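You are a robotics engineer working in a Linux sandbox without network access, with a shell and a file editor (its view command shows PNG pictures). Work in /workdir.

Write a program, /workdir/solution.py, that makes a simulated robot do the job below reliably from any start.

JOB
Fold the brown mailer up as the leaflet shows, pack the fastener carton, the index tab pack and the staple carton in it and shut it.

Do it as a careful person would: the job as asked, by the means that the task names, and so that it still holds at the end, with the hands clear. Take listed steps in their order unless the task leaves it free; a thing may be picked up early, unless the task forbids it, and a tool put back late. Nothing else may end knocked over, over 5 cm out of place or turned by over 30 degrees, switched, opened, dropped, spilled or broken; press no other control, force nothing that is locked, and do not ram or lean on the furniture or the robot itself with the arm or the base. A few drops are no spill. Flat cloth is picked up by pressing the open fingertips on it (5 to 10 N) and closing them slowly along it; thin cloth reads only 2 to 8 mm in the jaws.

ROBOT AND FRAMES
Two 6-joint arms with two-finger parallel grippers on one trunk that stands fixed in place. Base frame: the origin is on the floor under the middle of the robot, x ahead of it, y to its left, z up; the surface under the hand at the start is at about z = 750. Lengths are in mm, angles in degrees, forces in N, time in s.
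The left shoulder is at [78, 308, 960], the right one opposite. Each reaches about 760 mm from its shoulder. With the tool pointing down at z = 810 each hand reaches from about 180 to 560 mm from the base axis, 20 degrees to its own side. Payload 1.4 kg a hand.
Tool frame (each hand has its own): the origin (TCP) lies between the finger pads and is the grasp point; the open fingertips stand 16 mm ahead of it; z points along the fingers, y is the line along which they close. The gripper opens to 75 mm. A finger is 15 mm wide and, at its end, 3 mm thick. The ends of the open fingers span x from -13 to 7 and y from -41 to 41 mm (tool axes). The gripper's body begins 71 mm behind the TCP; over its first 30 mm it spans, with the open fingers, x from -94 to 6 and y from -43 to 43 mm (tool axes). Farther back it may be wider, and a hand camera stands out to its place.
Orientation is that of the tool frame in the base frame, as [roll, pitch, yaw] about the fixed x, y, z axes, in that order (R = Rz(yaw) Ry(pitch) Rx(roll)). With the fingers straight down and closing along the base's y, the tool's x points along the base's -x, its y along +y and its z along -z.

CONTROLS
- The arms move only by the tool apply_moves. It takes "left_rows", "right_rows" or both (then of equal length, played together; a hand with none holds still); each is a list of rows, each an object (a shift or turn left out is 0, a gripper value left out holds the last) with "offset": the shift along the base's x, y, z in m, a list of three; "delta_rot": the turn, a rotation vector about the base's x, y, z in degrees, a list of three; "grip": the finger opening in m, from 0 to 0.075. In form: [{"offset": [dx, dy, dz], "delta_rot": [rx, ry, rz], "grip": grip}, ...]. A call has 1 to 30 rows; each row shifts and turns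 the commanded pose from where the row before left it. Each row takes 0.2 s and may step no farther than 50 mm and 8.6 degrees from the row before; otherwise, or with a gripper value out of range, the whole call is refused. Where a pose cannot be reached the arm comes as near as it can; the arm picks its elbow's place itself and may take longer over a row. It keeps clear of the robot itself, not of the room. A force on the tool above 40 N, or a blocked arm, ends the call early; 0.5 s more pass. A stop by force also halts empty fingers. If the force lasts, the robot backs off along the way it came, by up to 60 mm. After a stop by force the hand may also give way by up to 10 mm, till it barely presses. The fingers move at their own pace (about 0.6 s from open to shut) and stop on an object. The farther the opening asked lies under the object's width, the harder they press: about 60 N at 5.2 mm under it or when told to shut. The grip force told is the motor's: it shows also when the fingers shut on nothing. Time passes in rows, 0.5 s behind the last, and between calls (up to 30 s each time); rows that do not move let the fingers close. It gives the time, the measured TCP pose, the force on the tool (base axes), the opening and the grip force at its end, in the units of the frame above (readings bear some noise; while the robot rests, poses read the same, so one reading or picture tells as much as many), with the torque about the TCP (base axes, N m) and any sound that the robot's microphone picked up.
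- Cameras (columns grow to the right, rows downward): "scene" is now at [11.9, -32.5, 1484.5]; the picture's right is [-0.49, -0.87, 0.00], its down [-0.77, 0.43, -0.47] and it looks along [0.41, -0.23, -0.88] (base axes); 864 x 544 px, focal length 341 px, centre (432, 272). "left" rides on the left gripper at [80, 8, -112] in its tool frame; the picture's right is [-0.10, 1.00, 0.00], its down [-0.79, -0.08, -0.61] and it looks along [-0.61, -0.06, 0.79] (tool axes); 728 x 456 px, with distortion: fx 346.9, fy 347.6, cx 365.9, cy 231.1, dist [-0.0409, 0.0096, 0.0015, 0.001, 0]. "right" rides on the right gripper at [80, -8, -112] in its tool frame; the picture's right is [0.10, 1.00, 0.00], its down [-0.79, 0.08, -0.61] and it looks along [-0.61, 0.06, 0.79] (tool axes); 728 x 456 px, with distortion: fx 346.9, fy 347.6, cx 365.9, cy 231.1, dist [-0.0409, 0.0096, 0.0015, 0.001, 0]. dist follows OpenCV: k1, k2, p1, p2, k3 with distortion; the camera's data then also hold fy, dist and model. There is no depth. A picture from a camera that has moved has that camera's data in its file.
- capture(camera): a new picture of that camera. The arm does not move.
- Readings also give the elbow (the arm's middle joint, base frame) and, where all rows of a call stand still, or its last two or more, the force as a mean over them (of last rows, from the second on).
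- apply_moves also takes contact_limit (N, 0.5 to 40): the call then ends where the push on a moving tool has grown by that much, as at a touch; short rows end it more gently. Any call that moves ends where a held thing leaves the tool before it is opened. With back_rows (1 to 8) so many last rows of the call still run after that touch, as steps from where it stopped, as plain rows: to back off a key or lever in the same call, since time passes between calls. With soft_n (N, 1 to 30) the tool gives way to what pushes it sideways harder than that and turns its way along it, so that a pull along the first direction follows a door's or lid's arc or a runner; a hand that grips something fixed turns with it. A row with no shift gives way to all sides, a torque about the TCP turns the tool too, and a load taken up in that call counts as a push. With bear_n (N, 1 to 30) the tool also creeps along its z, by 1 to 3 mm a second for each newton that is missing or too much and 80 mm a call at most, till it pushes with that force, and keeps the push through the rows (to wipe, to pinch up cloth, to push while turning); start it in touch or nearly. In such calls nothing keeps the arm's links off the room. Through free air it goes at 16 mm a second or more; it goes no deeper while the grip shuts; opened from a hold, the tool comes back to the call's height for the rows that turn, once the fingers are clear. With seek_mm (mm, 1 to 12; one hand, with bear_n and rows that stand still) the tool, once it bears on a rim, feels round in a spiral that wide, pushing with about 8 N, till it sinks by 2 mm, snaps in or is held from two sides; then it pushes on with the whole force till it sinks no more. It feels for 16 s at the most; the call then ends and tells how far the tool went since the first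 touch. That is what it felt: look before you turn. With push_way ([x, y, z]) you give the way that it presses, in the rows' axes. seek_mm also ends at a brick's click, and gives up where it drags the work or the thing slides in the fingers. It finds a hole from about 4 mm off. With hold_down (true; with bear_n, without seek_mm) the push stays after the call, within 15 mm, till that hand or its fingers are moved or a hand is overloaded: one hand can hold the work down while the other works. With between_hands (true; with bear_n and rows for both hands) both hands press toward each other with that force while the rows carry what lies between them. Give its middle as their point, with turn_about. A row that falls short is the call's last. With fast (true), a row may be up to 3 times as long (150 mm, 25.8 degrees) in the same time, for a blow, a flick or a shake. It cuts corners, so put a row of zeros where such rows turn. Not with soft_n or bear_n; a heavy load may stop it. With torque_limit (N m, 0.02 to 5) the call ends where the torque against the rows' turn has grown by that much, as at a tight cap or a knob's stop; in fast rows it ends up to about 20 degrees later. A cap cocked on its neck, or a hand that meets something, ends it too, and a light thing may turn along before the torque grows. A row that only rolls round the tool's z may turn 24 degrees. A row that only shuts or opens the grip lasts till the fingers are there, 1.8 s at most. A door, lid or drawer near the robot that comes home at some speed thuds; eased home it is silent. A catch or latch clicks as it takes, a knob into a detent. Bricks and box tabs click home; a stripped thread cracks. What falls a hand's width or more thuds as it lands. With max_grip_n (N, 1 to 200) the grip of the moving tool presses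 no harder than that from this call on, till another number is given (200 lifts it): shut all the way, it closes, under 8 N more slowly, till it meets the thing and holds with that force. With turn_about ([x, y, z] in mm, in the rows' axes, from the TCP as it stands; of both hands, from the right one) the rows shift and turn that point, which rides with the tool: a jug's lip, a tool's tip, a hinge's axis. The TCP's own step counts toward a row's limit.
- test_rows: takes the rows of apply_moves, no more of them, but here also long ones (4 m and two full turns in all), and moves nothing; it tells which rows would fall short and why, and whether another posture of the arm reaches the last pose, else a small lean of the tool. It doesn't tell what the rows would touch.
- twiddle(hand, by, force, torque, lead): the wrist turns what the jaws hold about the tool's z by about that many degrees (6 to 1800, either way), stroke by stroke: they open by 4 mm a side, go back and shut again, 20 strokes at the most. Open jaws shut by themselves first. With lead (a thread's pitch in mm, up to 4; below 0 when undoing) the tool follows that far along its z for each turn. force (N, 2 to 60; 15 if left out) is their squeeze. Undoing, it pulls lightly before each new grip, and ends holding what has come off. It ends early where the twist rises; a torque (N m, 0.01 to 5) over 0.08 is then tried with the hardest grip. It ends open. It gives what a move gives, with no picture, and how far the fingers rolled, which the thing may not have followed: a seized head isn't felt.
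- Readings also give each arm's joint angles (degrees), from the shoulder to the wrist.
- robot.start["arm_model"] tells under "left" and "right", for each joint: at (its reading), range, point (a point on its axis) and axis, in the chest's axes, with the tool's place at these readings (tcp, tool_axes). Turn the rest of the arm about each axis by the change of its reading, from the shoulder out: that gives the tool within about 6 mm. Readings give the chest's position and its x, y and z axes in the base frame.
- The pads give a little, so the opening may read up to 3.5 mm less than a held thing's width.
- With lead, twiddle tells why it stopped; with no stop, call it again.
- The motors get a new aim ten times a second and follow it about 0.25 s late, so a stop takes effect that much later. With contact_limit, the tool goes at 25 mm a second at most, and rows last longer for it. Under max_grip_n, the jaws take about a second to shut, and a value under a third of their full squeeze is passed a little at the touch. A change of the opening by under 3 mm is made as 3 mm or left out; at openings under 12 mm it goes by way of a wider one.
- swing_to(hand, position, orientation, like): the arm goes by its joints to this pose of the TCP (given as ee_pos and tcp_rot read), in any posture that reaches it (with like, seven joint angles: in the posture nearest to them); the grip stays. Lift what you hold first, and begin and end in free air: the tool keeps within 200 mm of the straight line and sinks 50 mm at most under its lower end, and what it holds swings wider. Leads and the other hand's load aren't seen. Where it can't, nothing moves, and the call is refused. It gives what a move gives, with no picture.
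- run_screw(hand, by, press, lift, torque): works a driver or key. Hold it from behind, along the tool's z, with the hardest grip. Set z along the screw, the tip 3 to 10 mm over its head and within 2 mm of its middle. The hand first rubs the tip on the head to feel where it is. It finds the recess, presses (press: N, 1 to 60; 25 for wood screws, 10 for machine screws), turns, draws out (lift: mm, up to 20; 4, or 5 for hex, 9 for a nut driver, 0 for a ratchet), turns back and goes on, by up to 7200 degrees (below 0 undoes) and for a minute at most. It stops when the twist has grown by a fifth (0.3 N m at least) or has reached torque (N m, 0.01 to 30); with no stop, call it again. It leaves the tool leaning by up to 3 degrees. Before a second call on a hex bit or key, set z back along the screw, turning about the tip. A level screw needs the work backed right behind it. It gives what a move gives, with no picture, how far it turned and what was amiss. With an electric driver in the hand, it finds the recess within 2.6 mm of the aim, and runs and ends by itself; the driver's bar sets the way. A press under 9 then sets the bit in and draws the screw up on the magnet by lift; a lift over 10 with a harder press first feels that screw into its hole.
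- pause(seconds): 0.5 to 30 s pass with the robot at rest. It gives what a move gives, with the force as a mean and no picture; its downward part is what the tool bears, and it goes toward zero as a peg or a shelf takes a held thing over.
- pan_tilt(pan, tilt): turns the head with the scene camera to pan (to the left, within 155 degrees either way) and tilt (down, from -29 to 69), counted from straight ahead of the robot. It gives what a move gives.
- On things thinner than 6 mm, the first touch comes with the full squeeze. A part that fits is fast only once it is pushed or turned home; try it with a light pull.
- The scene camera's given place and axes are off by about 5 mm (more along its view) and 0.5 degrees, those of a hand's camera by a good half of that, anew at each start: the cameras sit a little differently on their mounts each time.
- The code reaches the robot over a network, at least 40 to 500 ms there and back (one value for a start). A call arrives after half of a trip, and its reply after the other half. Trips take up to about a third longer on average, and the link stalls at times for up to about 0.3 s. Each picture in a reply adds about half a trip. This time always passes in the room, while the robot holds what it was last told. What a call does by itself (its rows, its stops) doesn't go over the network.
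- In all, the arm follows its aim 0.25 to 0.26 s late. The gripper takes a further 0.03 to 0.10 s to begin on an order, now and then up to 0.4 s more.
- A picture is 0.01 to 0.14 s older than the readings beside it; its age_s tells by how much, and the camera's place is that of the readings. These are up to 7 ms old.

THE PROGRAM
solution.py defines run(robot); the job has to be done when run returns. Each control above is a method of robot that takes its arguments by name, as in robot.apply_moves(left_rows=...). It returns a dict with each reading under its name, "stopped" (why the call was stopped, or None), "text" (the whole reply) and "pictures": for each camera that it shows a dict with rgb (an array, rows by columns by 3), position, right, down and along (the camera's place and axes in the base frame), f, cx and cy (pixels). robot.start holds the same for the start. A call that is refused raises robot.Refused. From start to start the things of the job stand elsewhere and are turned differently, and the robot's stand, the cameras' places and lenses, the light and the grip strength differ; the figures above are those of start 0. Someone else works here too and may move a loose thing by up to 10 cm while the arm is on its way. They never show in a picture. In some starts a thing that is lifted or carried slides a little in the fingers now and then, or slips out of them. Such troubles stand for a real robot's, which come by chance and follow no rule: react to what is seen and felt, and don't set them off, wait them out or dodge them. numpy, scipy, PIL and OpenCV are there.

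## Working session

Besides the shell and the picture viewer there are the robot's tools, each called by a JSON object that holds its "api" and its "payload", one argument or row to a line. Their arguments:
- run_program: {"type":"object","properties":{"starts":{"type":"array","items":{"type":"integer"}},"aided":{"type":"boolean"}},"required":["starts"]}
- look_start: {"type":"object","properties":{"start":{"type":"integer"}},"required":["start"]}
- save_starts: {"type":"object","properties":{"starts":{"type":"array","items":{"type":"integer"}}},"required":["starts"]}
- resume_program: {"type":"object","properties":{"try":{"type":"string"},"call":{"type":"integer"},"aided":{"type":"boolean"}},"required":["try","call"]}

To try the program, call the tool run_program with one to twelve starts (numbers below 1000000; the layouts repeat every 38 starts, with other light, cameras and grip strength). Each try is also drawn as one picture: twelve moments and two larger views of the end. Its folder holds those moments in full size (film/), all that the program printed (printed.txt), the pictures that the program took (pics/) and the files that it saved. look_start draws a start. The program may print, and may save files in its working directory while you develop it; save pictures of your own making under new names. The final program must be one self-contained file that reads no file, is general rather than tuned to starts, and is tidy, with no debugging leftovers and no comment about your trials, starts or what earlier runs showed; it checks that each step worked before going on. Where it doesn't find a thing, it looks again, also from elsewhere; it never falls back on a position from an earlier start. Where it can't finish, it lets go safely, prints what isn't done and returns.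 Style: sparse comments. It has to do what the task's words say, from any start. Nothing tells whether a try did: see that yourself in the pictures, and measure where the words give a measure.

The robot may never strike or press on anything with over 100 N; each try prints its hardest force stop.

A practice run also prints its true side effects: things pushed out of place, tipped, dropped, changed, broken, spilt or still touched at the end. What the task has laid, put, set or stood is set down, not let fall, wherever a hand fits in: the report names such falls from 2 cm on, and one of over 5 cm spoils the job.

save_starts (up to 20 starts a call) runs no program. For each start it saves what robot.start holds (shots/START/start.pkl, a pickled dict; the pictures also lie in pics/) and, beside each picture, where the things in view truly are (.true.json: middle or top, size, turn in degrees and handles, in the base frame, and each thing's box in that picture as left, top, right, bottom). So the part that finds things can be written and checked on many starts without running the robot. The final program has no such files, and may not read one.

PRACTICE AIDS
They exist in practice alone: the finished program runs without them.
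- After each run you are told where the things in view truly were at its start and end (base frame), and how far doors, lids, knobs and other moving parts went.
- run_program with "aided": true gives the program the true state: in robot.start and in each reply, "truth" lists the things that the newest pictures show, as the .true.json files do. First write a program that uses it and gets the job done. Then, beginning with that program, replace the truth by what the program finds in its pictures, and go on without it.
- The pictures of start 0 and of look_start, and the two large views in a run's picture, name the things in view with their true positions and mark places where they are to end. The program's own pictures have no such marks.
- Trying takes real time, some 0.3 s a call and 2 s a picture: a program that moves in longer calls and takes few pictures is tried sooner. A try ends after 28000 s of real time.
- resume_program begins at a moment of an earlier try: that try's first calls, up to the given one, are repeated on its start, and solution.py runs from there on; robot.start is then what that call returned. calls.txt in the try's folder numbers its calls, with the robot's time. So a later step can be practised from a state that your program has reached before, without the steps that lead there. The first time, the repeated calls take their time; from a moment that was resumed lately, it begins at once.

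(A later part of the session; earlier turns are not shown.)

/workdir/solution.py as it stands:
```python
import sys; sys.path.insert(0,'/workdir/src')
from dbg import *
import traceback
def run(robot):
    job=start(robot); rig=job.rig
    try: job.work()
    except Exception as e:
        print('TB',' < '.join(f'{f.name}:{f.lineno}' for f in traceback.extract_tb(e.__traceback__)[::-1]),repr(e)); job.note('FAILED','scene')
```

{"api": "run_program", "payload": {
  "starts": [204,205,207,208,116,117,118,119],
  "aided": true
}}

```text
start 204: the program ran to its end; ended at 1178 s after 576 calls; force stops 0; side effects: none; picture: runs/075_start204/film.png
truly, at the start (base frame, mm): brown mailer middle [411.0, -272.0, 751.0], turned -90.0 degrees; fastener carton middle [340.0, 90.0, 766.0], turned -93.0 degrees; brown mailer inside top [415.0, -272.0, 753.0], turned -90.0 degrees; index tab pack middle [425.0, 90.0, 766.0], turned -90.0 degrees; staple carton middle [510.0, 90.0, 766.0], turned -87.0 degrees; brown mailer front wall middle [320.0, -272.0, 751.0], turned to 0.0 degrees (shut 90.0, open 0.0); brown mailer left front ear middle [321.0, -157.0, 751.0], turned to -0.0 degrees (shut 90.0, open 0.0); brown mailer left outer wall middle [411.0, -144.0, 751.0], turned to -0.0 degrees (shut 90.0, open 0.0); brown mailer left wall top middle [411.0, -106.0, 751.0], turned to 0.0 degrees (shut 90.0, open 0.0); brown mailer left inner wall middle [411.0, -69.0, 751.0], turned to 0.0 degrees (shut 90.0, open 0.0); brown mailer right front ear middle [321.0, -388.0, 751.0], turned to -0.0 degrees (shut 90.0, open 0.0); brown mailer left back ear middle [502.0, -157.0, 751.0], turned to 0.0 degrees (shut 90.0, open 0.0); brown mailer back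 wall middle [503.0, -272.0, 751.0], turned to -0.0 degrees (shut 90.0, open 0.0); brown mailer right outer wall middle [411.0, -400.0, 751.0], turned to -0.0 degrees (shut 90.0, open 0.0); brown mailer right wall top middle [411.0, -438.0, 751.0], turned to 0.0 degrees (shut 90.0, open 0.0); brown mailer right back ear middle [502.0, -388.0, 751.0], turned to 0.0 degrees (shut 90.0, open 0.0)
truly, at the end (base frame, mm): brown mailer middle [413.0, -108.0, 751.0], turned -82.0 degrees; index tab pack middle [419.0, -113.0, 778.0], turned -81.0 degrees; staple carton middle [414.0, -113.0, 794.0], turned -81.0 degrees; brown mailer right front ear middle [393.0, -201.0, 785.0], turned to 89.5 degrees (shut 90.0, open 0.0); brown mailer right wall top middle [425.0, -197.0, 821.0], turned to 83.3 degrees (shut 90.0, open 0.0); brown mailer right outer wall middle [425.0, -201.0, 786.0], turned to 89.6 degrees (shut 90.0, open 0.0); brown mailer right inner wall middle [424.0, -194.0, 787.0], turned to 96.0 degrees (shut 90.0, open 0.0); brown mailer right lid wing middle [424.0, -186.0, 793.0], turned to 97.6 degrees (shut 90.0, open 0.0); brown mailer right back ear middle [456.0, -193.0, 784.0], turned to 89.5 degrees (shut 90.0, open 0.0); brown mailer front wall middle [355.0, -116.0, 786.0], turned to 89.3 degrees (shut 90.0, open 0.0); brown mailer tuck flap middle [358.0, -115.0, 785.0], turned to 88.4 degrees (shut 90.0, open 0.0); brown mailer lid middle [413.0, -108.0, 818.0], turned to 91.3 degrees (shut 90.0, open 0.0); cleaning drawer middle [363.0, -700.0, 637.0], slid to 0.0 (shut 0.0, open 270.0); goods board middle [425.0, 89.0, 754.0], turned -90.0 degrees; brown mailer back wall middle [469.0, -100.0, 786.0], turned to 91.1 degrees (shut 90.0, open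 0.0); index card middle [660.0, 420.0, 751.0], turned -87.0 degrees
truly, parts that move: brown mailer front wall turns from 90 (shut) to 0 (open) degrees: 0 at the start, -0.4 to 154.9 on the way, 89.3 at the end; brown mailer left front ear turns from 90 (shut) to 0 (open) degrees: -0 at the start, -57.8 to 155.3 on the way, 89.6 at the end; brown mailer left outer wall turns from 90 (shut) to 0 (open) degrees: -0 at the start, -1.2 to 90.4 on the way, 89.6 at the end; brown mailer left wall top turns from 90 (shut) to 0 (open) degrees: 0 at the start, 0 to 98.1 on the way, 82.5 at the end; brown mailer left inner wall turns from 90 (shut) to 0 (open) degrees: 0 at the start, -0.1 to 111.4 on the way, 96.9 at the end; brown mailer right front ear turns from 90 (shut) to 0 (open) degrees: -0 at the start, -52.6 to 162.8 on the way, 89.5 at the end; brown mailer left back ear turns from 90 (shut) to 0 (open) degrees: 0 at the start, -0.7 to 161.3 on the way, 89.5 at the end; brown mailer back wall turns from 90 (shut) to 0 (open) degrees: -0 at the start, -0 to 92.4 on the way, 91.1 at the end

start 205: the program ran to its end; ended at 971 s after 533 calls; force stops 0; side effects: none; picture: runs/075_start205/film.png
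truly, at the start (base frame, mm): brown mailer middle [376.0, -211.0, 751.0], turned -39.0 degrees; fastener carton middle [290.0, 140.0, 766.0], turned -93.0 degrees; brown mailer inside top [379.0, -207.0, 753.0], turned -39.0 degrees; index tab pack middle [375.0, 140.0, 766.0], turned -90.0 degrees; staple carton middle [460.0, 140.0, 766.0], turned -87.0 degrees; goods board middle [375.0, 140.0, 754.0], turned -90.0 degrees; brown mailer left outer wall middle [277.0, -130.0, 751.0], turned to -0.0 degrees (shut 90.0, open 0.0); brown mailer left lid wing middle [408.0, -1.0, 751.0], turned to 0.0 degrees (shut 90.0, open 0.0); brown mailer left wall top middle [248.0, -106.0, 751.0], turned to 0.0 degrees (shut 90.0, open 0.0); brown mailer left back ear middle [344.0, -67.0, 751.0], turned to 0.0 degrees (shut 90.0, open 0.0); brown mailer left front ear middle [230.0, -208.0, 751.0], turned to -0.0 degrees (shut 90.0, open 0.0); brown mailer left inner wall middle [219.0, -83.0, 751.0], turned to 0.0 degrees (shut 90.0, open 0.0); brown mailer back wall middle [435.0, -139.0, 751.0], turned to -0.0 degrees (shut 90.0, open 0.0); brown mailer front wall middle [319.0, -282.0, 751.0], turned to 0.0 degrees (shut 90.0, open 0.0); brown mailer lid middle [491.0, -69.0, 751.0], turned to 0.0 degrees (shut 90.0, open 0.0); brown mailer tuck flap middle [546.0, -1.0, 751.0], turned to -0.0 degrees (shut 90.0, open 0.0)
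truly, at the end (base frame, mm): brown mailer middle [404.0, -109.0, 751.0], turned -82.0 degrees; fastener carton middle [408.0, -111.0, 761.0], turned -82.0 degrees; index tab pack middle [404.0, -114.0, 778.0], turned -83.0 degrees; staple carton middle [405.0, -113.0, 794.0], turned -83.0 degrees; brown mailer right front ear middle [384.0, -203.0, 785.0], turned to 89.5 degrees (shut 90.0, open 0.0); brown mailer right wall top middle [416.0, -199.0, 821.0], turned to 82.6 degrees (shut 90.0, open 0.0); brown mailer right outer wall middle [416.0, -202.0, 786.0], turned to 89.6 degrees (shut 90.0, open 0.0); brown mailer right inner wall middle [415.0, -195.0, 787.0], turned to 96.7 degrees (shut 90.0, open 0.0); brown mailer right lid wing middle [415.0, -188.0, 793.0], turned to 96.1 degrees (shut 90.0, open 0.0); brown mailer right back ear middle [446.0, -194.0, 784.0], turned to 89.5 degrees (shut 90.0, open 0.0); goods board middle [375.0, 140.0, 754.0], turned -90.0 degrees; cleaning drawer middle [313.0, -650.0, 637.0], slid to 0.0 (shut 0.0, open 270.0); brown mailer front wall middle [346.0, -117.0, 786.0], turned to 89.3 degrees (shut 90.0, open 0.0); brown mailer tuck flap middle [349.0, -117.0, 785.0], turned to 88.4 degrees (shut 90.0, open 0.0); brown mailer lid middle [404.0, -109.0, 818.0], turned to 91.3 degrees (shut 90.0, open 0.0); index card middle [610.0, 470.0, 751.0], turned -87.0 degrees
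truly, parts that move: brown mailer left outer wall turns from 90 (shut) to 0 (open) degrees: -0 at the start, -1.7 to 90.4 on the way, 89.6 at the end; brown mailer left lid wing turns from 90 (shut) to 0 (open) degrees: 0 at the start, 0 to 163 on the way, 96.8 at the end; brown mailer left wall top turns from 90 (shut) to 0 (open) degrees: 0 at the start, -0.2 to 98.1 on the way, 85.8 at the end; brown mailer left back ear turns from 90 (shut) to 0 (open) degrees: 0 at the start, -0.8 to 157 on the way, 89.5 at the end; brown mailer left front ear turns from 90 (shut) to 0 (open) degrees: -0 at the start, -55.8 to 158.3 on the way, 89.5 at the end; brown mailer left inner wall turns from 90 (shut) to 0 (open) degrees: 0 at the start, -0.1 to 108.7 on the way, 93.6 at the end; brown mailer back wall turns from 90 (shut) to 0 (open) degrees: -0 at the start, -0 to 92.4 on the way, 91.1 at the end; brown mailer front wall turns from 90 (shut) to 0 (open) degrees: 0 at the start, 0 to 154.3 on the way, 89.3 at the end

start 207: the program ran to its end; ended at 1083 s after 544 calls; force stops 0; side effects: none; picture: runs/075_start207/film.png
truly, at the start (base frame, mm): brown mailer middle [425.0, -97.0, 751.0], turned -70.0 degrees; fastener carton middle [340.0, 290.0, 766.0], turned -93.0 degrees; brown mailer inside top [428.0, -96.0, 753.0], turned -70.0 degrees; index tab pack middle [425.0, 290.0, 766.0], turned -90.0 degrees; staple carton middle [510.0, 290.0, 766.0], turned -87.0 degrees; brown mailer left front ear middle [300.0, -20.0, 751.0], turned to -0.0 degrees (shut 90.0, open 0.0); brown mailer front wall middle [339.0, -129.0, 751.0], turned to 0.0 degrees (shut 90.0, open 0.0); brown mailer left outer wall middle [381.0, 23.0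, 751.0], turned to -0.0 degrees (shut 90.0, open 0.0); brown mailer left wall top middle [368.0, 59.0, 751.0], turned to 0.0 degrees (shut 90.0, open 0.0); goods board middle [425.0, 290.0, 754.0], turned -90.0 degrees; brown mailer left inner wall middle [355.0, 94.0, 751.0], turned to 0.0 degrees (shut 90.0, open 0.0); brown mailer right front ear middle [379.0, -237.0, 751.0], turned to -0.0 degrees (shut 90.0, open 0.0); brown mailer left back ear middle [470.0, 43.0, 751.0], turned to 0.0 degrees (shut 90.0, open 0.0); brown mailer back wall middle [511.0, -65.0, 751.0], turned to -0.0 degrees (shut 90.0, open 0.0); brown mailer right outer wall middle [469.0, -217.0, 751.0], turned to -0.0 degrees (shut 90.0, open 0.0); brown mailer right wall top middle [482.0, -253.0, 751.0], turned to 0.0 degrees (shut 90.0, open 0.0)
truly, at the end (base frame, mm): brown mailer middle [413.0, -106.0, 751.0], turned -82.0 degrees; index tab pack middle [417.0, -106.0, 778.0], turned -80.0 degrees; staple carton middle [414.0, -108.0, 794.0], turned -81.0 degrees; goods board middle [425.0, 290.0, 754.0], turned -90.0 degrees; brown mailer right front ear middle [393.0, -199.0, 785.0], turned to 89.5 degrees (shut 90.0, open 0.0); brown mailer right wall top middle [425.0, -195.0, 821.0], turned to 82.5 degrees (shut 90.0, open 0.0); cleaning drawer middle [364.0, -500.0, 637.0], slid to 0.0 (shut 0.0, open 270.0); brown mailer right outer wall middle [426.0, -198.0, 786.0], turned to 89.6 degrees (shut 90.0, open 0.0); brown mailer right inner wall middle [425.0, -191.0, 787.0], turned to 96.9 degrees (shut 90.0, open 0.0); brown mailer right lid wing middle [425.0, -184.0, 793.0], turned to 96.9 degrees (shut 90.0, open 0.0); stationery drawer middle [364.0, 300.0, 637.0],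 slid to 0.0 (shut 0.0, open 270.0); brown mailer right back ear middle [456.0, -191.0, 784.0], turned to 89.5 degrees (shut 90.0, open 0.0); brown mailer front wall middle [356.0, -113.0, 786.0], turned to 89.3 degrees (shut 90.0, open 0.0); brown mailer tuck flap middle [359.0, -113.0, 785.0], turned to 88.4 degrees (shut 90.0, open 0.0); brown mailer lid middle [414.0, -106.0, 818.0], turned to 91.3 degrees (shut 90.0, open 0.0); dusting cloth middle [633.0, -568.0, 833.0], its own corners [[761.0, -551.0, 825.0], [750.0, -537.0, 830.0], [752.0, -534.0, 836.0], [752.0, -560.0, 841.0]], 27% lying open
truly, parts that move: brown mailer left front ear turns from 90 (shut) to 0 (open) degrees: -0 at the start, -56.6 to 158.1 on the way, 89.5 at the end; brown mailer front wall turns from 90 (shut) to 0 (open) degrees: 0 at the start, 0 to 154.5 on the way, 89.3 at the end; brown mailer left outer wall turns from 90 (shut) to 0 (open) degrees: -0 at the start, -1.1 to 90.4 on the way, 89.6 at the end; brown mailer left wall top turns from 90 (shut) to 0 (open) degrees: 0 at the start, 0 to 98.5 on the way, 86.4 at the end; brown mailer left inner wall turns from 90 (shut) to 0 (open) degrees: 0 at the start, 0 to 109.1 on the way, 93 at the end; brown mailer right front ear turns from 90 (shut) to 0 (open) degrees: -0 at the start, -52 to 159.6 on the way, 89.5 at the end; brown mailer left back ear turns from 90 (shut) to 0 (open) degrees: 0 at the start, -0.3 to 162.2 on the way, 89.5 at the end; brown mailer back wall turns from 90 (shut) to 0 (open) degrees: -0 at the start, -0 to 91.1 on the way, 91.1 at the end

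start 208: the program ran to its end; ended at 1300 s after 576 calls; force stops 0; side effects: none; picture: runs/075_start208/film.png
truly, at the start (base frame, mm): brown mailer middle [275.0, -172.0, 751.0], turned -97.0 degrees; fastener carton middle [290.0, 190.0, 766.0], turned -93.0 degrees; brown mailer inside top [279.0, -173.0, 753.0], turned -97.0 degrees; index tab pack middle [375.0, 190.0, 766.0], turned -90.0 degrees; staple carton middle [460.0, 190.0, 766.0], turned -87.0 degrees; goods board middle [375.0, 190.0, 754.0], turned -90.0 degrees; brown mailer left inner wall middle [301.0, 29.0, 751.0], turned to 0.0 degrees (shut 90.0, open 0.0); brown mailer back wall middle [367.0, -184.0, 751.0], turned to -0.0 degrees (shut 90.0, open 0.0); brown mailer left outer wall middle [292.0, -45.0, 751.0], turned to -0.0 degrees (shut 90.0, open 0.0); brown mailer left back ear middle [380.0, -69.0, 751.0], turned to 0.0 degrees (shut 90.0, open 0.0); brown mailer left wall top middle [297.0, -8.0, 751.0], turned to 0.0 degrees (shut 90.0, open 0.0); brown mailer front wall middle [184.0, -160.0, 751.0], turned to 0.0 degrees (shut 90.0, open 0.0); brown mailer left front ear middle [200.0, -46.0, 751.0], turned to -0.0 degrees (shut 90.0, open 0.0); brown mailer lid middle [456.0, -196.0, 751.0], turned to -0.0 degrees (shut 90.0, open 0.0); brown mailer left lid wing middle [470.0, -89.0, 751.0], turned to 0.0 degrees (shut 90.0, open 0.0); brown mailer right back ear middle [350.0, -298.0, 751.0], turned to 0.0 degrees (shut 90.0, open 0.0)
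truly, at the end (base frame, mm): brown mailer middle [417.0, -106.0, 751.0], turned -83.0 degrees; fastener carton middle [423.0, -106.0, 761.0], turned -81.0 degrees; index tab pack middle [419.0, -91.0, 778.0], turned -81.0 degrees; staple carton middle [420.0, -112.0, 794.0], turned -80.0 degrees; brown mailer right front ear middle [396.0, -200.0, 785.0], turned to 89.5 degrees (shut 90.0, open 0.0); brown mailer right wall top middle [428.0, -196.0, 821.0], turned to 82.2 degrees (shut 90.0, open 0.0); brown mailer right outer wall middle [428.0, -199.0, 786.0], turned to 89.7 degrees (shut 90.0, open 0.0); goods board middle [375.0, 190.0, 754.0], turned -90.0 degrees; brown mailer right inner wall middle [427.0, -192.0, 787.0], turned to 97.1 degrees (shut 90.0, open 0.0); brown mailer right lid wing middle [428.0, -184.0, 793.0], turned to 98.3 degrees (shut 90.0, open 0.0); cleaning drawer middle [313.0, -600.0, 637.0], slid to 0.0 (shut 0.0, open 270.0); brown mailer right back ear middle [459.0, -192.0, 784.0], turned to 89.5 degrees (shut 90.0, open 0.0); brown mailer front wall middle [359.0, -113.0, 786.0], turned to 89.3 degrees (shut 90.0, open 0.0); brown mailer tuck flap middle [362.0, -113.0, 785.0], turned to 88.4 degrees (shut 90.0, open 0.0); brown mailer lid middle [417.0, -106.0, 818.0], turned to 91.3 degrees (shut 90.0, open 0.0); index card middle [610.0, 520.0, 751.0], turned -87.0 degrees
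truly, parts that move: brown mailer left inner wall turns from 90 (shut) to 0 (open) degrees: 0 at the start, 0 to 103.6 on the way, 93.4 at the end; brown mailer back wall turns from 90 (shut) to 0 (open) degrees: -0 at the start, -0 to 92.4 on the way, 91.1 at the end; brown mailer left outer wall turns from 90 (shut) to 0 (open) degrees: -0 at the start, -0.5 to 90.4 on the way, 89.6 at the end; brown mailer left back ear turns from 90 (shut) to 0 (open) degrees: 0 at the start, -0.1 to 162.1 on the way, 89.5 at the end; brown mailer left wall top turns from 90 (shut) to 0 (open) degrees: 0 at the start, 0 to 98 on the way, 86 at the end; brown mailer front wall turns from 90 (shut) to 0 (open) degrees: 0 at the start, -0.9 to 154.9 on the way, 89.3 at the end; brown mailer left front ear turns from 90 (shut) to 0 (open) degrees: -0 at the start, -57.8 to 156.9 on the way, 89.7 at the end; brown mailer lid turns from 90 (shut) to 0 (open) degrees: -0 at the start, -7.9 to 91.3 on the way, 91.3 at the end

start 116: the program ran to its end; ended at 826 s after 388 calls; force stops 0; side effects: none; picture: runs/075_start116/film.png
truly, at the start (base frame, mm): brown mailer middle [481.0, -269.0, 751.0], turned -79.0 degrees; fastener carton middle [440.0, 90.0, 766.0], turned -93.0 degrees; brown mailer inside top [485.0, -268.0, 753.0], turned -79.0 degrees; index tab pack middle [525.0, 90.0, 766.0], turned -90.0 degrees; staple carton middle [610.0, 90.0, 766.0], turned -87.0 degrees; brown mailer front wall middle [391.0, -287.0, 751.0], turned to 0.0 degrees (shut 90.0, open 0.0); brown mailer left front ear middle [370.0, -173.0, 751.0], turned to -0.0 degrees (shut 90.0, open 0.0); brown mailer right front ear middle [415.0, -400.0, 751.0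], turned to -0.0 degrees (shut 90.0, open 0.0); brown mailer left outer wall middle [456.0, -143.0, 751.0], turned to -0.0 degrees (shut 90.0, open 0.0); brown mailer right outer wall middle [506.0, -394.0, 751.0], turned to -0.0 degrees (shut 90.0, open 0.0); brown mailer left wall top middle [449.0, -106.0, 751.0], turned to 0.0 degrees (shut 90.0, open 0.0); goods board middle [525.0, 90.0, 754.0], turned -90.0 degrees; brown mailer left inner wall middle [441.0, -70.0, 751.0], turned to 0.0 degrees (shut 90.0, open 0.0); brown mailer right wall top middle [513.0, -432.0, 751.0], turned to 0.0 degrees (shut 90.0, open 0.0); brown mailer back wall middle [571.0, -251.0, 751.0], turned to -0.0 degrees (shut 90.0, open 0.0); brown mailer left back ear middle [547.0, -138.0, 751.0], turned to 0.0 degrees (shut 90.0, open 0.0)
truly, at the end (base frame, mm): brown mailer middle [389.0, -308.0, 751.0], turned -86.0 degrees; fastener carton middle [440.0, 89.0, 766.0], turned -93.0 degrees; brown mailer inside top [393.0, -308.0, 753.0], turned -86.0 degrees; index tab pack middle [525.0, 89.0, 766.0], turned -90.0 degrees; staple carton middle [610.0, 90.0, 766.0], turned -86.0 degrees; brown mailer right front ear middle [364.0, -405.0, 784.0], turned to 77.8 degrees (shut 90.0, open 0.0); brown mailer front wall middle [333.0, -312.0, 786.0], turned to 91.1 degrees (shut 90.0, open 0.0); brown mailer right lid wing middle [476.0, -410.0, 873.0], turned to -1.4 degrees (shut 90.0, open 0.0); brown mailer right back ear middle [429.0, -401.0, 786.0], turned to 76.3 degrees (shut 90.0, open 0.0); brown mailer right outer wall middle [398.0, -436.0, 751.0], turned to -0.0 degrees (shut 90.0, open 0.0); brown mailer right wall top middle [400.0, -473.0, 752.0], turned to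 0.0 degrees (shut 90.0, open 0.0); brown mailer right inner wall middle [403.0, -511.0, 752.0], turned to 0.0 degrees (shut 90.0, open 0.0); brown mailer lid middle [468.0, -303.0, 873.0], turned to -17.5 degrees (shut 90.0, open 0.0); brown mailer tuck flap middle [497.0, -301.0, 955.0], turned to 0.0 degrees (shut 90.0, open 0.0); brown mailer back wall middle [448.0, -304.0, 786.0], turned to 87.8 degrees (shut 90.0, open 0.0); brown mailer left wall top middle [383.0, -218.0, 821.0], turned to 86.8 degrees (shut 90.0, open 0.0)
truly, parts that move: brown mailer front wall turns from 90 (shut) to 0 (open) degrees: 0 at the start, 0 to 154.7 on the way, 91.1 at the end; brown mailer left front ear turns from 90 (shut) to 0 (open) degrees: -0 at the start, -57.1 to 157.8 on the way, 89.5 at the end; brown mailer right front ear turns from 90 (shut) to 0 (open) degrees: -0 at the start, -52.2 to 161.9 on the way, 77.8 at the end; brown mailer left outer wall turns from 90 (shut) to 0 (open) degrees: -0 at the start, -0.4 to 90.4 on the way, 89.6 at the end; brown mailer right outer wall turns from 90 (shut) to 0 (open) degrees: -0 at the start, -0 to 4.1 on the way, -0 at the end; brown mailer left wall top turns from 90 (shut) to 0 (open) degrees: 0 at the start, 0 to 98 on the way, 86.8 at the end; brown mailer left inner wall turns from 90 (shut) to 0 (open) degrees: 0 at the start, 0 to 100.5 on the way, 92.6 at the end; brown mailer right wall top turns from 90 (shut) to 0 (open) degrees: 0 at the start, 0 to 0 on the way, 0 at the end

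start 117: the program ran to its end; ended at 1219 s after 551 calls; force stops 0; side effects: none; picture: runs/075_start117/film.png
truly, at the start (base frame, mm): brown mailer middle [498.0, -301.0, 751.0], turned -58.0 degrees; fastener carton middle [390.0, 90.0, 766.0], turned -93.0 degrees; index tab pack middle [475.0, 90.0, 766.0], turned -90.0 degrees; staple carton middle [560.0, 90.0, 766.0], turned -87.0 degrees; brown mailer left front ear middle [360.0, -252.0, 751.0], turned to -0.0 degrees (shut 90.0, open 0.0); brown mailer left inner wall middle [389.0, -129.0, 751.0], turned to 0.0 degrees (shut 90.0, open 0.0); brown mailer left wall top middle [409.0, -161.0, 751.0], turned to 0.0 degrees (shut 90.0, open 0.0); brown mailer left outer wall middle [430.0, -193.0, 751.0], turned to -0.0 degrees (shut 90.0, open 0.0); brown mailer front wall middle [421.0, -350.0, 751.0], turned to 0.0 degrees (shut 90.0, open 0.0); brown mailer left back ear middle [513.0, -155.0, 751.0], turned to 0.0 degrees (shut 90.0, open 0.0); brown mailer back wall middle [576.0, -251.0, 751.0], turned to -0.0 degrees (shut 90.0, open 0.0); brown mailer left lid wing middle [594.0, -112.0, 751.0], turned to 0.0 degrees (shut 90.0, open 0.0); goods board middle [475.0, 90.0, 754.0], turned -90.0 degrees; brown mailer right front ear middle [484.0, -447.0, 751.0], turned to -0.0 degrees (shut 90.0, open 0.0); brown mailer right outer wall middle [567.0, -409.0, 751.0], turned to -0.0 degrees (shut 90.0, open 0.0)
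truly, at the end (base frame, mm): brown mailer middle [389.0, -112.0, 751.0], turned -82.0 degrees; brown mailer inside top [393.0, -111.0, 753.0], turned -82.0 degrees; index tab pack middle [394.0, -115.0, 778.0], turned -81.0 degrees; staple carton middle [390.0, -114.0, 794.0], turned -81.0 degrees; brown mailer right front ear middle [369.0, -205.0, 785.0], turned to 89.5 degrees (shut 90.0, open 0.0); brown mailer right wall top middle [401.0, -201.0, 821.0], turned to 83.4 degrees (shut 90.0, open 0.0); brown mailer right outer wall middle [402.0, -204.0, 786.0], turned to 89.6 degrees (shut 90.0, open 0.0); brown mailer right inner wall middle [401.0, -197.0, 787.0], turned to 95.9 degrees (shut 90.0, open 0.0); brown mailer right lid wing middle [401.0, -190.0, 793.0], turned to 96.8 degrees (shut 90.0, open 0.0); brown mailer right back ear middle [432.0, -197.0, 784.0], turned to 89.5 degrees (shut 90.0, open 0.0); brown mailer front wall middle [332.0, -119.0, 786.0], turned to 89.3 degrees (shut 90.0, open 0.0); brown mailer tuck flap middle [335.0, -119.0, 785.0], turned to 88.4 degrees (shut 90.0, open 0.0); brown mailer lid middle [389.0, -112.0, 818.0], turned to 91.2 degrees (shut 90.0, open 0.0); cleaning drawer middle [413.0, -700.0, 637.0], slid to 0.0 (shut 0.0, open 270.0); brown mailer back wall middle [445.0, -104.0, 786.0], turned to 91.1 degrees (shut 90.0, open 0.0)
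truly, parts that move: brown mailer left front ear turns from 90 (shut) to 0 (open) degrees: -0 at the start, -57.5 to 159.6 on the way, 89.9 at the end; brown mailer left inner wall turns from 90 (shut) to 0 (open) degrees: 0 at the start, 0 to 110 on the way, 96.2 at the end; brown mailer left wall top turns from 90 (shut) to 0 (open) degrees: 0 at the start, 0 to 98.1 on the way, 83.1 at the end; brown mailer left outer wall turns from 90 (shut) to 0 (open) degrees: -0 at the start, -0.7 to 90.5 on the way, 89.6 at the end; brown mailer front wall turns from 90 (shut) to 0 (open) degrees: 0 at the start, -0.1 to 154.8 on the way, 89.3 at the end; brown mailer left back ear turns from 90 (shut) to 0 (open) degrees: 0 at the start, 0 to 166.2 on the way, 89.5 at the end; brown mailer back wall turns from 90 (shut) to 0 (open) degrees: -0 at the start, -0 to 91.1 on the way, 91.1 at the end; brown mailer left lid wing turns from 90 (shut) to 0 (open) degrees: 0 at the start, 0 to 164.7 on the way, 95.7 at the end

start 118: the program ran to its end; ended at 1114 s after 591 calls; force stops 0; side effects: none; picture: runs/075_start118/film.png
truly, at the start (base frame, mm): brown mailer middle [441.0, -270.0, 751.0], turned -134.0 degrees; fastener carton middle [340.0, 90.0, 766.0], turned -93.0 degrees; brown mailer inside top [444.0, -273.0, 753.0], turned -134.0 degrees; index tab pack middle [425.0, 90.0, 766.0], turned -90.0 degrees; staple carton middle [510.0, 90.0, 766.0], turned -87.0 degrees; brown mailer right front ear middle [295.0, -290.0, 751.0], turned to -0.0 degrees (shut 90.0, open 0.0); brown mailer front wall middle [375.0, -207.0, 751.0], turned to 0.0 degrees (shut 90.0, open 0.0); brown mailer right outer wall middle [352.0, -362.0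, 751.0], turned to -0.0 degrees (shut 90.0, open 0.0); brown mailer right wall top middle [325.0, -389.0, 751.0], turned to 0.0 degrees (shut 90.0, open 0.0); brown mailer right inner wall middle [299.0, -416.0, 751.0], turned to 0.0 degrees (shut 90.0, open 0.0); brown mailer left front ear middle [456.0, -124.0, 751.0], turned to -0.0 degrees (shut 90.0, open 0.0); brown mailer right back ear middle [425.0, -416.0, 751.0], turned to 0.0 degrees (shut 90.0, open 0.0); brown mailer back wall middle [507.0, -335.0, 751.0], turned to -0.0 degrees (shut 90.0, open 0.0); brown mailer left outer wall middle [530.0, -178.0, 751.0], turned to -0.0 degrees (shut 90.0, open 0.0); brown mailer left wall top middle [556.0, -151.0, 751.0], turned to 0.0 degrees (shut 90.0, open 0.0); brown mailer left back ear middle [586.0, -251.0, 751.0], turned to 0.0 degrees (shut 90.0, open 0.0)
truly, at the end (base frame, mm): brown mailer middle [405.0, -108.0, 751.0], turned -82.0 degrees; index tab pack middle [410.0, -114.0, 778.0], turned -81.0 degrees; staple carton middle [408.0, -115.0, 794.0], turned -81.0 degrees; brown mailer right front ear middle [385.0, -202.0, 785.0], turned to 89.5 degrees (shut 90.0, open 0.0); brown mailer right wall top middle [417.0, -198.0, 821.0], turned to 85.8 degrees (shut 90.0, open 0.0); brown mailer right outer wall middle [418.0, -201.0, 786.0], turned to 89.6 degrees (shut 90.0, open 0.0); brown mailer right inner wall middle [417.0, -194.0, 787.0], turned to 93.6 degrees (shut 90.0, open 0.0); brown mailer right lid wing middle [417.0, -186.0, 793.0], turned to 97.9 degrees (shut 90.0, open 0.0); brown mailer right back ear middle [448.0, -193.0, 784.0], turned to 89.5 degrees (shut 90.0, open 0.0); brown mailer front wall middle [347.0, -116.0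, 786.0], turned to 89.3 degrees (shut 90.0, open 0.0); brown mailer tuck flap middle [350.0, -116.0, 785.0], turned to 88.4 degrees (shut 90.0, open 0.0); brown mailer lid middle [405.0, -108.0, 818.0], turned to 91.3 degrees (shut 90.0, open 0.0); cleaning drawer middle [363.0, -700.0, 637.0], slid to 0.0 (shut 0.0, open 270.0); brown mailer back wall middle [461.0, -101.0, 786.0], turned to 91.1 degrees (shut 90.0, open 0.0)
truly, parts that move: brown mailer right front ear turns from 90 (shut) to 0 (open) degrees: -0 at the start, -52.8 to 158.3 on the way, 89.5 at the end; brown mailer front wall turns from 90 (shut) to 0 (open) degrees: 0 at the start, -0.7 to 155.1 on the way, 89.3 at the end; brown mailer right outer wall turns from 90 (shut) to 0 (open) degrees: -0 at the start, -0 to 90.4 on the way, 89.6 at the end; brown mailer right wall top turns from 90 (shut) to 0 (open) degrees: 0 at the start, -0.1 to 98.2 on the way, 85.8 at the end; brown mailer right inner wall turns from 90 (shut) to 0 (open) degrees: 0 at the start, 0 to 104.6 on the way, 93.6 at the end; brown mailer left front ear turns from 90 (shut) to 0 (open) degrees: -0 at the start, -58.3 to 158.5 on the way, 89.5 at the end; brown mailer right back ear turns from 90 (shut) to 0 (open) degrees: 0 at the start, 0 to 165.4 on the way, 89.5 at the end; brown mailer back wall turns from 90 (shut) to 0 (open) degrees: -0 at the start, -0 to 91.1 on the way, 91.1 at the end

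start 119: the program ran to its end; ended at 1067 s after 575 calls; force stops 0; side effects: none; picture: runs/075_start119/film.png
truly, at the start (base frame, mm): brown mailer middle [432.0, -125.0, 751.0], turned -87.0 degrees; fastener carton middle [340.0, 290.0, 766.0], turned -93.0 degrees; brown mailer inside top [436.0, -124.0, 753.0], turned -87.0 degrees; index tab pack middle [425.0, 290.0, 766.0], turned -90.0 degrees; staple carton middle [510.0, 290.0, 766.0], turned -87.0 degrees; brown mailer left front ear middle [335.0, -14.0, 751.0], turned to -0.0 degrees (shut 90.0, open 0.0); brown mailer front wall middle [341.0, -130.0, 751.0], turned to 0.0 degrees (shut 90.0, open 0.0); brown mailer left outer wall middle [425.0, 3.0, 751.0], turned to -0.0 degrees (shut 90.0, open 0.0); brown mailer left wall top middle [423.0, 41.0, 751.0], turned to 0.0 degrees (shut 90.0, open 0.0); brown mailer right front ear middle [348.0, -245.0, 751.0], turned to -0.0 degrees (shut 90.0, open 0.0); brown mailer left inner wall middle [421.0, 78.0, 751.0], turned to 0.0 degrees (shut 90.0, open 0.0); brown mailer right outer wall middle [440.0, -252.0, 751.0], turned to -0.0 degrees (shut 90.0, open 0.0); brown mailer left back ear middle [516.0, -4.0, 751.0], turned to 0.0 degrees (shut 90.0, open 0.0); brown mailer back wall middle [524.0, -119.0, 751.0], turned to -0.0 degrees (shut 90.0, open 0.0); brown mailer right wall top middle [442.0, -290.0, 751.0], turned to 0.0 degrees (shut 90.0, open 0.0); goods board middle [425.0, 290.0, 754.0], turned -90.0 degrees
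truly, at the end (base frame, mm): brown mailer middle [412.0, -109.0, 751.0], turned -82.0 degrees; index tab pack middle [416.0, -111.0, 778.0], turned -82.0 degrees; staple carton middle [413.0, -113.0, 794.0], turned -83.0 degrees; goods board middle [425.0, 290.0, 754.0], turned -90.0 degrees; brown mailer right front ear middle [393.0, -202.0, 785.0], turned to 89.5 degrees (shut 90.0, open 0.0); brown mailer right wall top middle [425.0, -198.0, 821.0], turned to 82.2 degrees (shut 90.0, open 0.0); cleaning drawer middle [363.0, -500.0, 637.0], slid to 0.0 (shut 0.0, open 270.0); brown mailer right outer wall middle [425.0, -201.0, 786.0], turned to 89.7 degrees (shut 90.0, open 0.0); brown mailer right inner wall middle [424.0, -194.0, 787.0], turned to 97.1 degrees (shut 90.0, open 0.0); brown mailer right lid wing middle [424.0, -186.0, 793.0], turned to 98.6 degrees (shut 90.0, open 0.0); brown mailer right back ear middle [456.0, -194.0, 784.0], turned to 89.5 degrees (shut 90.0, open 0.0); stationery drawer middle [364.0, 300.0, 637.0], slid to 0.0 (shut 0.0, open 270.0); brown mailer front wall middle [355.0, -117.0, 786.0], turned to 89.3 degrees (shut 90.0, open 0.0); brown mailer tuck flap middle [358.0, -116.0, 785.0], turned to 88.4 degrees (shut 90.0, open 0.0); brown mailer lid middle [412.0, -109.0, 818.0], turned to 91.3 degrees (shut 90.0, open 0.0); dusting cloth middle [634.0, -568.0, 833.0], its own corners [[761.0, -552.0, 825.0], [751.0, -538.0, 830.0], [752.0, -534.0, 836.0], [752.0, -561.0, 841.0]], 27% lying open
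truly, parts that move: brown mailer left front ear turns from 90 (shut) to 0 (open) degrees: -0 at the start, -57.8 to 159.4 on the way, 89.8 at the end; brown mailer front wall turns from 90 (shut) to 0 (open) degrees: 0 at the start, -0.9 to 154.9 on the way, 89.3 at the end; brown mailer left outer wall turns from 90 (shut) to 0 (open) degrees: -0 at the start, -1.4 to 90.5 on the way, 89.6 at the end; brown mailer left wall top turns from 90 (shut) to 0 (open) degrees: 0 at the start, -0.1 to 97.8 on the way, 83.4 at the end; brown mailer right front ear turns from 90 (shut) to 0 (open) degrees: -0 at the start, -53 to 163.3 on the way, 89.5 at the end; brown mailer left inner wall turns from 90 (shut) to 0 (open) degrees: 0 at the start, 0 to 109.3 on the way, 96 at the end; brown mailer right outer wall turns from 90 (shut) to 0 (open) degrees: -0 at the start, -0 to 90.5 on the way, 89.7 at the end; brown mailer left back ear turns from 90 (shut) to 0 (open) degrees: 0 at the start, 0 to 165.8 on the way, 89.5 at the end
```

```bash
cd /workdir && cp old/solution_074.py solution.py; for d in runs/075_*; do echo "== $d"; grep -E '^(Trouble|TB|Not done)|FORCE' $d/out.txt | cut -c1-200; done; for d in runs/075_start*; do awk -v d=${d#runs/} '/ back [0-9.]+:/{match($0,/ B=[0-9.]+/); b=(RSTART?substr($0,RSTART+3,RLENGTH-3):"90"); s=s" "b} /tilted/{if(!t){match($0,/ B=[0-9.]+/); s=s" |T"(RSTART?substr($0,RSTART+3,RLENGTH-3):"90")"|"; t=1}} END{if(s)print d,s}' $d/out.txt; done; sed -n '/checkpoint s7/,$p' runs/075_start116/out.txt | sed -E 's/ (F|B|lfe|rfe|lbe|rbe|lo|ro|lt|rt|li|ri)=(89|90)\.[0-9]//g; s/; the commanded pose is now the measured one//; s/  +/ /g' | cut -c1-250
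```

```text
== runs/075_start116
   !! 98 FORCE left 25 [-0.4  1.6 25.3] crease:385 crease_front_wall:458
   !! 100 FORCE left 27 [-2.1  2.5 26.3] crease:388 crease_front_wall:458
   !! 102 FORCE left 25 [-0.5  2.3 25. ] park:69 crease:392
TB roll_side:636 < fold_left_side:670 < wrapped:70
Trouble with the back wall and the left side: the tabs of the left wall do not click home.
TB send:102 < play:65 < both:117 < move:114 < ease_back_wall:575 < fold_left_side:667 < wrapped:70
Trouble with the back wall and the left side: stopped in row 2 (right hand): the arm was blocked; the commanded pose is now the measured one.
TB play:60 < both:117 < move:114 < pinch:265 < hold_blank:319 < fold_left_side:665 < wrapped:70
Trouble with the back wall and the left side: the left arm cannot reach [ 321. -241.  846.] (joints [ 60.  77.  11.  65.  75. -19.]).
TB play:60 < both:117 < move:114 < pinch:265 < hold_blank:319 < fold_left_side:665 < wrapped:70
Trouble with the back wall and the left side: the left arm cannot reach [ 321. -241.  846.] (joints [ 60.  77.  12.  64.  75. -19.]).
Not done: the back wall and the left side, the right side, packing the fastener carton, packing the index tab pack, packing the staple carton, the right wing, the tuck flap, the left wing, shutting th
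== runs/075_start117
   !! 87 FORCE left 25 [-1.1  1.7 25. ] crease:386 crease_front_wall:458
   !! 88 FORCE left 26 [-0.8  3.1 26.1] crease:388 crease_front_wall:458
   !! 89 FORCE left 25 [-0.1  2.2 25.2] rise:240 crease:391
== runs/075_start118
   !! 133 FORCE left 26 [ 0.   0.6 25.6] crease:385 crease_front_wall:458
   !! 135 FORCE left 26 [ 0.   1.4 25.5] crease:388 crease_front_wall:458
   !! 136 FORCE left 26 [-1.4  3.  26.2] rise:240 crease:391
   !! 137 FORCE left 27 [ 0.2  1.3 26.6] park:69 crease:392
== runs/075_start119
   !! 119 FORCE left 25 [-1.6  1.2 25.4] crease:388 crease_front_wall:458
   !! 120 FORCE left 25 [-1.8  2.9 25. ] rise:240 crease:391
   !! 121 FORCE left 25 [-2.   2.4 25.1] park:69 crease:392
== runs/075_start204
   !! 115 FORCE left 26 [ 0.   0.7 25.5] crease:386 crease_front_wall:458
   !! 116 FORCE left 25 [-1.1  1.8 25.4] crease:388 crease_front_wall:458
   !! 117 FORCE left 25 [-1.9  1.2 25.4] rise:240 crease:391
== runs/075_start205
== runs/075_start207
   !! 86 FORCE left 25 [-0.1  0.3 25.1] crease:385 crease_front_wall:458
   !! 87 FORCE left 25 [ 0.3  0.4 25.1] crease:386 crease_front_wall:458
   !! 88 FORCE left 26 [ 0.3  1.5 26.1] crease:388 crease_front_wall:458
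   !! 89 FORCE left 25 [-0.9  0.7 25.4] rise:240 crease:391
   !! 90 FORCE left 26 [ 0.3  0.3 26.1] park:69 crease:392
== runs/075_start208
   !! 108 FORCE left 25 [-2.2  1.1 25.1] crease:385 crease_front_wall:458
   !! 109 FORCE left 25 [-0.9  1.4 25.2] crease:386 crease_front_wall:458
   !! 110 FORCE left 26 [-2.1  3.2 25.6] crease:388 crease_front_wall:458
   !! 111 FORCE left 25 [-0.7  2.1 25.2] rise:240 crease:391
075_start116  92.4 90 87.4 |T87.1| 87.3 90 90 90 90 90
075_start117  90 87.8 |T88.0| 90
075_start118  90 86.6 |T86.5| 86.4
075_start119  92.4 88.3 86.4 |T86.1| 86.0
075_start204  92.4 88.2 |T87.8| 88.2
075_start205  92.4 88.2 |T88.2| 88.4
075_start207  90 88.2 |T88.0| 87.9
075_start208  92.4 88.3 86.4 |T86.4| 86.9
```

```bash
cd /workdir && sed -n '/tilted/,$p' runs/075_start116/out.txt | sed -E 's/ (F|B|lfe|rfe|lbe|rbe|lo|ro|lt|rt|li|ri)=(89|90)\.[0-9]//g; s/; the commanded pose is now the measured one//; s/  +/ /g' | cut -c1-210 | head -70; ls runs/075_start116 | grep -E 'v_(2[6-9]|3)' | grep jpg | tr '\n' ' '
```

```text
#272 599s tilted: M=399,-222,758 -89 t4 B=87.1 rfe=96.3 ro=4.1 L[-254.1 -1.3 13.2]o0 R[92.6 31.4 37. ]o2
#274 603s wedged: M=400,-222,752 -90 t0 B=87.2 rfe=96.3 lo=6.0 lt=2.9 li=2.5 L[-229.5 -2.3 -0.9]o0 R[91.3 30.5 36.4]o2
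#276 604s located [ 394.6 -225.7] -90.0 back=87.4 front=87.2 left outer=7.9 0.59: M=400,-222,751 -90 t0 B=87.3 rfe=96.3 lo=5.9 lt=2.9 li=2.5 L[-229.5 -2.3 -0.9]o0 R[91.2 30.4 36.4]o2
#276 604s back 87.5: M=400,-222,751 -90 t0 B=87.3 rfe=96.3 lo=5.9 lt=2.9 li=2.5 L[-229.8 -3.1 -0.9]o0 R[90.9 29.9 36.4]o2
#279 613s upright: M=400,-222,751 -89 t0 B=87.4 lfe=93.7 rfe=96.3 lt=6.8 li=5.8 L[-87.8 -0. 111.3]o0 R[91.1 29.7 36.4]o2
#282 617s rolling -1.2 -11.2: M=398,-224,751 -89 t0 lfe=93.7 rfe=96.3 lbe=92.7 rbe=91.9 lo=84.6 lt=92.5 li=11.9 L[-82.5 0.4 53.7]o62 R[91.7 29.6 36.3]o2
#284 618s rolling -0.1 -1.9: M=398,-224,751 -89 t0 lfe=93.6 rfe=96.2 lbe=92.5 rbe=91.9 lo=84.7 lt=87.6 li=23.1 L[-73. 3.6 50. ]o56 R[91.6 29.6 36.3]o2
#286 620s rolling -0.4 -8.5: M=398,-224,751 -89 t0 B=87.4 rfe=96.2 rbe=92.0 lt=97.9 li=44.7 L[-79.1 3.3 35.5]o44 R[91.7 29.5 36.3]o2
#287 622s deep: M=398,-224,751 -89 t0 rfe=96.2 rbe=91.9 lt=98.0 li=57.4 L[-75.9 -2.4 6.2]o37 R[91.5 29.4 36.3]o2
 !! 288 stopped in row 7 (left hand): the held thing left the tool
#291 628s squeezed: M=398,-224,752 -89 t0 B=87.6 rfe=96.2 rbe=91.9 lt=80.1 li=100.3 L[-89.6 -2.2 9. ]o8 R[91.5 28.5 36.4]o2
#293 634s regripped: M=398,-223,751 -89 t0 B=87.6 rfe=96.2 rbe=91.8 lt=80.9 li=99.5 L[-91.5 17.3 21.2]o9 R[91.2 28.2 36.3]o2
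#294 636s pressed 12 0: M=398,-223,752 -89 t0 B=87.6 rfe=96.2 rbe=91.7 lt=86.3 li=94.1 L[-92.4 -41.6 75.6]o9 R[91.3 28. 36.2]o2
#295 638s pressed 19 0: M=397,-223,752 -89 t0 B=87.6 rfe=96.2 rbe=91.7 li=91.7 L[-93.8 -42.9 72.1]o9 R[91.3 27.9 36.2]o2
#296 640s pressed 19 0: M=397,-223,751 -89 t0 B=87.6 rfe=96.2 rbe=91.6 L[-91.3 -42. 72.7]o17 R[91.3 27.7 36.2]o2
#299 646s squeezed: M=397,-221,752 -89 t0 B=87.7 rfe=96.1 L[-91.3 0.7 10.8]o9 R[89.8 27.6 36.3]o2
#301 652s regripped: M=397,-221,752 -89 t0 B=87.7 rfe=96.1 L[-92.1 27.6 20.2]o9 R[89.1 27.5 36.3]o2
#302 654s pressed 12 0: M=397,-220,751 -89 t0 B=87.6 rfe=96.1 L[-93.4 -32.1 74.8]o9 R[89. 27.3 36.1]o2
#303 656s pressed 19 0: M=397,-220,752 -89 t0 B=87.6 rfe=96.1 L[-94.3 -33. 72.3]o9 R[89. 27.2 36.1]o2
#304 658s pressed 19 0: M=397,-220,752 -89 t0 B=87.6 rfe=96.1 L[-92.5 -33. 71.8]o18 R[88.8 27.1 36.1]o2
#307 664s squeezed: M=397,-220,752 -89 t0 B=87.7 rfe=96.1 L[-93.9 -0.5 10.2]o9 R[88.7 27. 36.1]o2
#309 670s regripped: M=396,-220,752 -89 t0 B=87.7 rfe=96.1 L[-94.2 21.5 19.6]o9 R[88.5 26.8 36.1]o2
#310 673s pressed 12 0: M=396,-219,751 -89 t0 B=87.7 rfe=96.1 L[-94.7 -38.3 74.8]o9 R[88.3 26.4 36. ]o2
#311 675s pressed 19 0: M=396,-219,752 -89 t0 B=87.7 rfe=96.1 L[-95.9 -39.7 72.4]o9 R[88.3 26.4 36. ]o2
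#312 677s pressed 19 0: M=396,-219,751 -89 t0 B=87.7 rfe=96.1 L[-93.6 -39.3 71.8]o18 R[88.3 26.2 36.2]o2
#315 683s squeezed: M=396,-220,752 -89 t0 B=87.9 rfe=96.1 L[-94.3 -2.2 9.6]o8 R[88.5 26.2 36.4]o2
#317 688s regripped: M=396,-220,752 -89 t0 B=87.7 rfe=96.1 L[-94.8 16.6 20.9]o9 R[88.5 26.1 36.4]o2
#318 690s pressed 12 0: M=396,-219,752 -89 t0 B=87.7 rfe=96.1 L[-96.2 -42.1 74.9]o9 R[88.4 25.8 36.3]o2
#319 693s pressed 19 0: M=396,-219,752 -89 t0 B=87.7 rfe=96.1 L[-97.2 -42.6 73.1]o9 R[88.5 25.7 36.2]o2
#320 694s pressed 19 0: M=396,-219,751 -89 t0 B=87.7 rfe=96.1 L[-94. -42.4 73.2]o18 R[88.4 25.5 36. ]o2
TB roll_side:636 < fold_left_side:670 < wrapped:70
Trouble with the back wall and the left side: the tabs of the left wall do not click home.
#322 697s trouble: M=396,-219,751 -89 t0 B=87.7 rfe=96.1 L[-92.9 20. 14.2]o18 R[88.4 25.5 36. ]o2
#331 717s located [ 389.8 -223.1] -89.9 base=1.0 back=88.7 0.65: M=396,-219,751 -89 t0 B=87.7 rfe=96.1 
#332 717s located [ 389.8 -223. ] -89.9 base=1.2 back=88.9 front=86.6 0.62: M=396,-219,751 -89 t0 B=87.7 rfe=96.1 
#338 731s pinched front: M=395,-219,753 -89 t1 B=87.7 rfe=96.1 L[-49. -58.6 48.3]o2
#342 736s located [ 390.8 -232.3] -92.0 back=88.6 front=86.8 0.42: M=395,-227,754 -91 t2 B=87.7 rfe=96.1 L[-50.7 -59.9 45.3]o2
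#343 736s located [ 390.9 -232.8] -92.1 back=88.6 right back ear=95.3 0.43: M=395,-227,754 -91 t2 B=87.7 rfe=96.1 L[-51.9 -61.9 45.3]o2
#349 749s pinched right back ear: M=396,-227,752 -92 t0 F=86.5 B=86.8 rfe=96.1 rbe=94.9 L[-51.7 -61.7 45.3]o2 R[85.9 30.2 38.8]o2
#350 751s front 85.1: M=412,-227,753 -89 t1 F=83.9 B=83.3 rfe=96.1 lt=87.7 li=91.7 L[-50.3 -50.2 46.8]o2 R[86.5 47.4 42.4]o2
#351 753s front 87.7: M=413,-227,752 -90 t1 F=86.5 B=83.2 rfe=96.1 lt=86.8 li=92.6 rw=-1.9 L[-49. -48. 47.4]o2 R[87.4 48.1 42.6]o2
#352 755s front 88.5: M=414,-227,752 -90 t1 F=87.1 B=83.2 rfe=96.1 lt=86.8 li=92.6 rw=-1.9 L[-49.2 -47.4 47.1]o2 R[87.5 48.3 42.6]o2
#359 769s located [ 401.7 -235.9] -89.3 back=79.9 front=87.3 left outer=7.9 0.41: M=408,-231,752 -89 t0 F=88.1 rfe=96.1 li=92.6 L=-18.7 R[91.5 22.1 35.2]o2
#359 769s back 80.0: M=408,-231,752 -89 t0 F=88.1 rfe=96.1 li=92.6 L=-18.7 R[89.4 26.9 35.2]o2
#361 771s located [ 401.9 -235.6] -89.5 back=79.8 front=87.3 left outer=8.6 0.40: M=408,-231,751 -89 t0 F=88.1 rfe=96.1 li=92.6 L=-18.7 R[89.3 27.4 34.7]o2
#361 771s back 80.5: M=408,-231,751 -89 t0 F=88.1 rfe=96.1 li=92.6 L=-18.7 R[89.6 27.4 34.7]o2
#363 773s located [ 402. -235.] -90.0 back=79.9 front=86.6 left outer=8.6 0.38: M=408,-231,752 -89 t0 F=88.1 rfe=96.1 li=92.6 L=-18.7 R[89.6 28.4 34.7]o2
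#363 773s back 80.0: M=408,-231,752 -89 t0 F=88.1 rfe=96.1 li=92.6 L=-18.7 R[89.9 29. 34.7]o2
#365 775s located [ 402.2 -235.1] -90.0 back=79.8 front=86.6 left outer=8.6 0.36: M=408,-231,752 -89 t0 F=88.1 rfe=96.1 li=92.6 L=-18.7 R[90.2 30.6 35. ]o2
#365 775s back 80.5: M=408,-231,752 -89 t0 F=88.1 rfe=96.1 li=92.6 L=-18.7 R[90.1 30.5 35. ]o2
#367 776s located [ 401.7 -233.2] -90.8 back=78.7 front=88.1 left outer=8.6 0.37: M=408,-231,752 -89 t0 rfe=96.2 li=92.6 L=-18.7 R[90.1 32.7 35.8]o2
#367 776s back 79.5: M=408,-231,752 -89 t0 rfe=96.2 li=92.6 L=-18.7 R[91.6 34.4 35.8]o2
 !! 368 stopped in row 2 (right hand): the arm was blocked
TB send:102 < play:65 < both:117 < move:114 < ease_back_wall:575 < fold_left_side:667 < wrapped:70
Trouble with the back wall and the left side: stopped in row 2 (right hand): the arm was blocked.
#369 779s trouble: M=408,-231,754 -89 t3 B=87.7 rfe=95.8 li=92.6 L=-18.7 R[91. 37. 44.3]o2
#373 790s located [ 381.9 -312.3] -86.8 base=1.8 back=79.0 0.54: M=389,-308,751 -86 t0 B=87.8 rfe=77.8 rbe=76.3 lt=86.8 L=-17.5 
#374 790s located [ 382. -312.6] -86.8 base=1.5 back=78.7 front=88.8 0.54: M=389,-308,751 -86 t0 B=87.8 rfe=77.8 rbe=76.3 lt=86.8 L=-17.5 
TB play:60 < both:117 < move:114 < pinch:265 < hold_blank:319 < fold_left_side:665 < wrapped:70
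Trouble with the back wall and the left side: the left arm cannot reach [ 321. -241. 846.] (joints [ 60. 77. 11. 65. 75. -19.]).
#376 797s trouble: M=389,-308,751 -86 t0 B=87.8 rfe=77.8 lt=86.8 li=92.6 L=-17.5 L[-68.7 -59. 98.9]o36
#381 808s located [ 382. -312.4] -86.8 base=1.5 back=78.8 0.55: M=389,-308,751 -86 t0 B=87.8 rfe=77.8 rbe=76.3 lt=86.8 L=-17.5 
#382 808s located [ 382.1 -312.4] -86.8 base=1.5 back=78.7 front=88.6 0.54: M=389,-308,751 -86 t0 B=87.8 rfe=77.8 rbe=76.3 lt=86.8 L=-17.5 
TB play:60 < both:117 < move:114 < pinch:265 < hold_blank:319 < fold_left_side:665 < wrapped:70
Trouble with the back wall and the left side: the left arm cannot reach [ 321. -241. 846.] (joints [ 60. 77. 12. 64. 75. -19.]).
#384 815s trouble: M=389,-308,751 -86 t0 B=87.8 rfe=77.8 lt=86.8 li=92.6 L=-17.5 L[-70.5 -57. 102.8]o36
Not done: the back wall and the left side, the right side, packing the fastener carton, packing the index tab pack, packing the staple carton, the right wing, the tuck flap, the left wing, shutting the lid.
v_263_located_scene.jpg v_265_located_scene.jpg v_267_located_scene.jpg v_276_located_scene.jpg v_279_upright_scene.jpg v_282_rolling_scene.jpg v_284_rolling_scene.jpg v_286_rolling_scene.jpg v_291_squeezed_scene.jpg v_299_squeezed_scene.jpg v_307_squeezed_scene.jpg v_315_squeezed_scene.jpg v_322_trouble_scene.jpg v_331_located_scene.jpg v_332_located_scene.jpg v_342_located_scene.jpg v_343_located_scene.jpg v_359_located_scene.jpg v_361_located_scene.jpg v_363_located_scene.jpg v_365_located_scene.jpg v_367_located_scene.jpg v_369_trouble_scene.jpg v_373_located_scene.jpg v_374_located_scene.jpg v_376_trouble_scene.jpg v_381_located_scene.jpg v_382_located_scene.jpg v_384_trouble_scene.jpg 
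```

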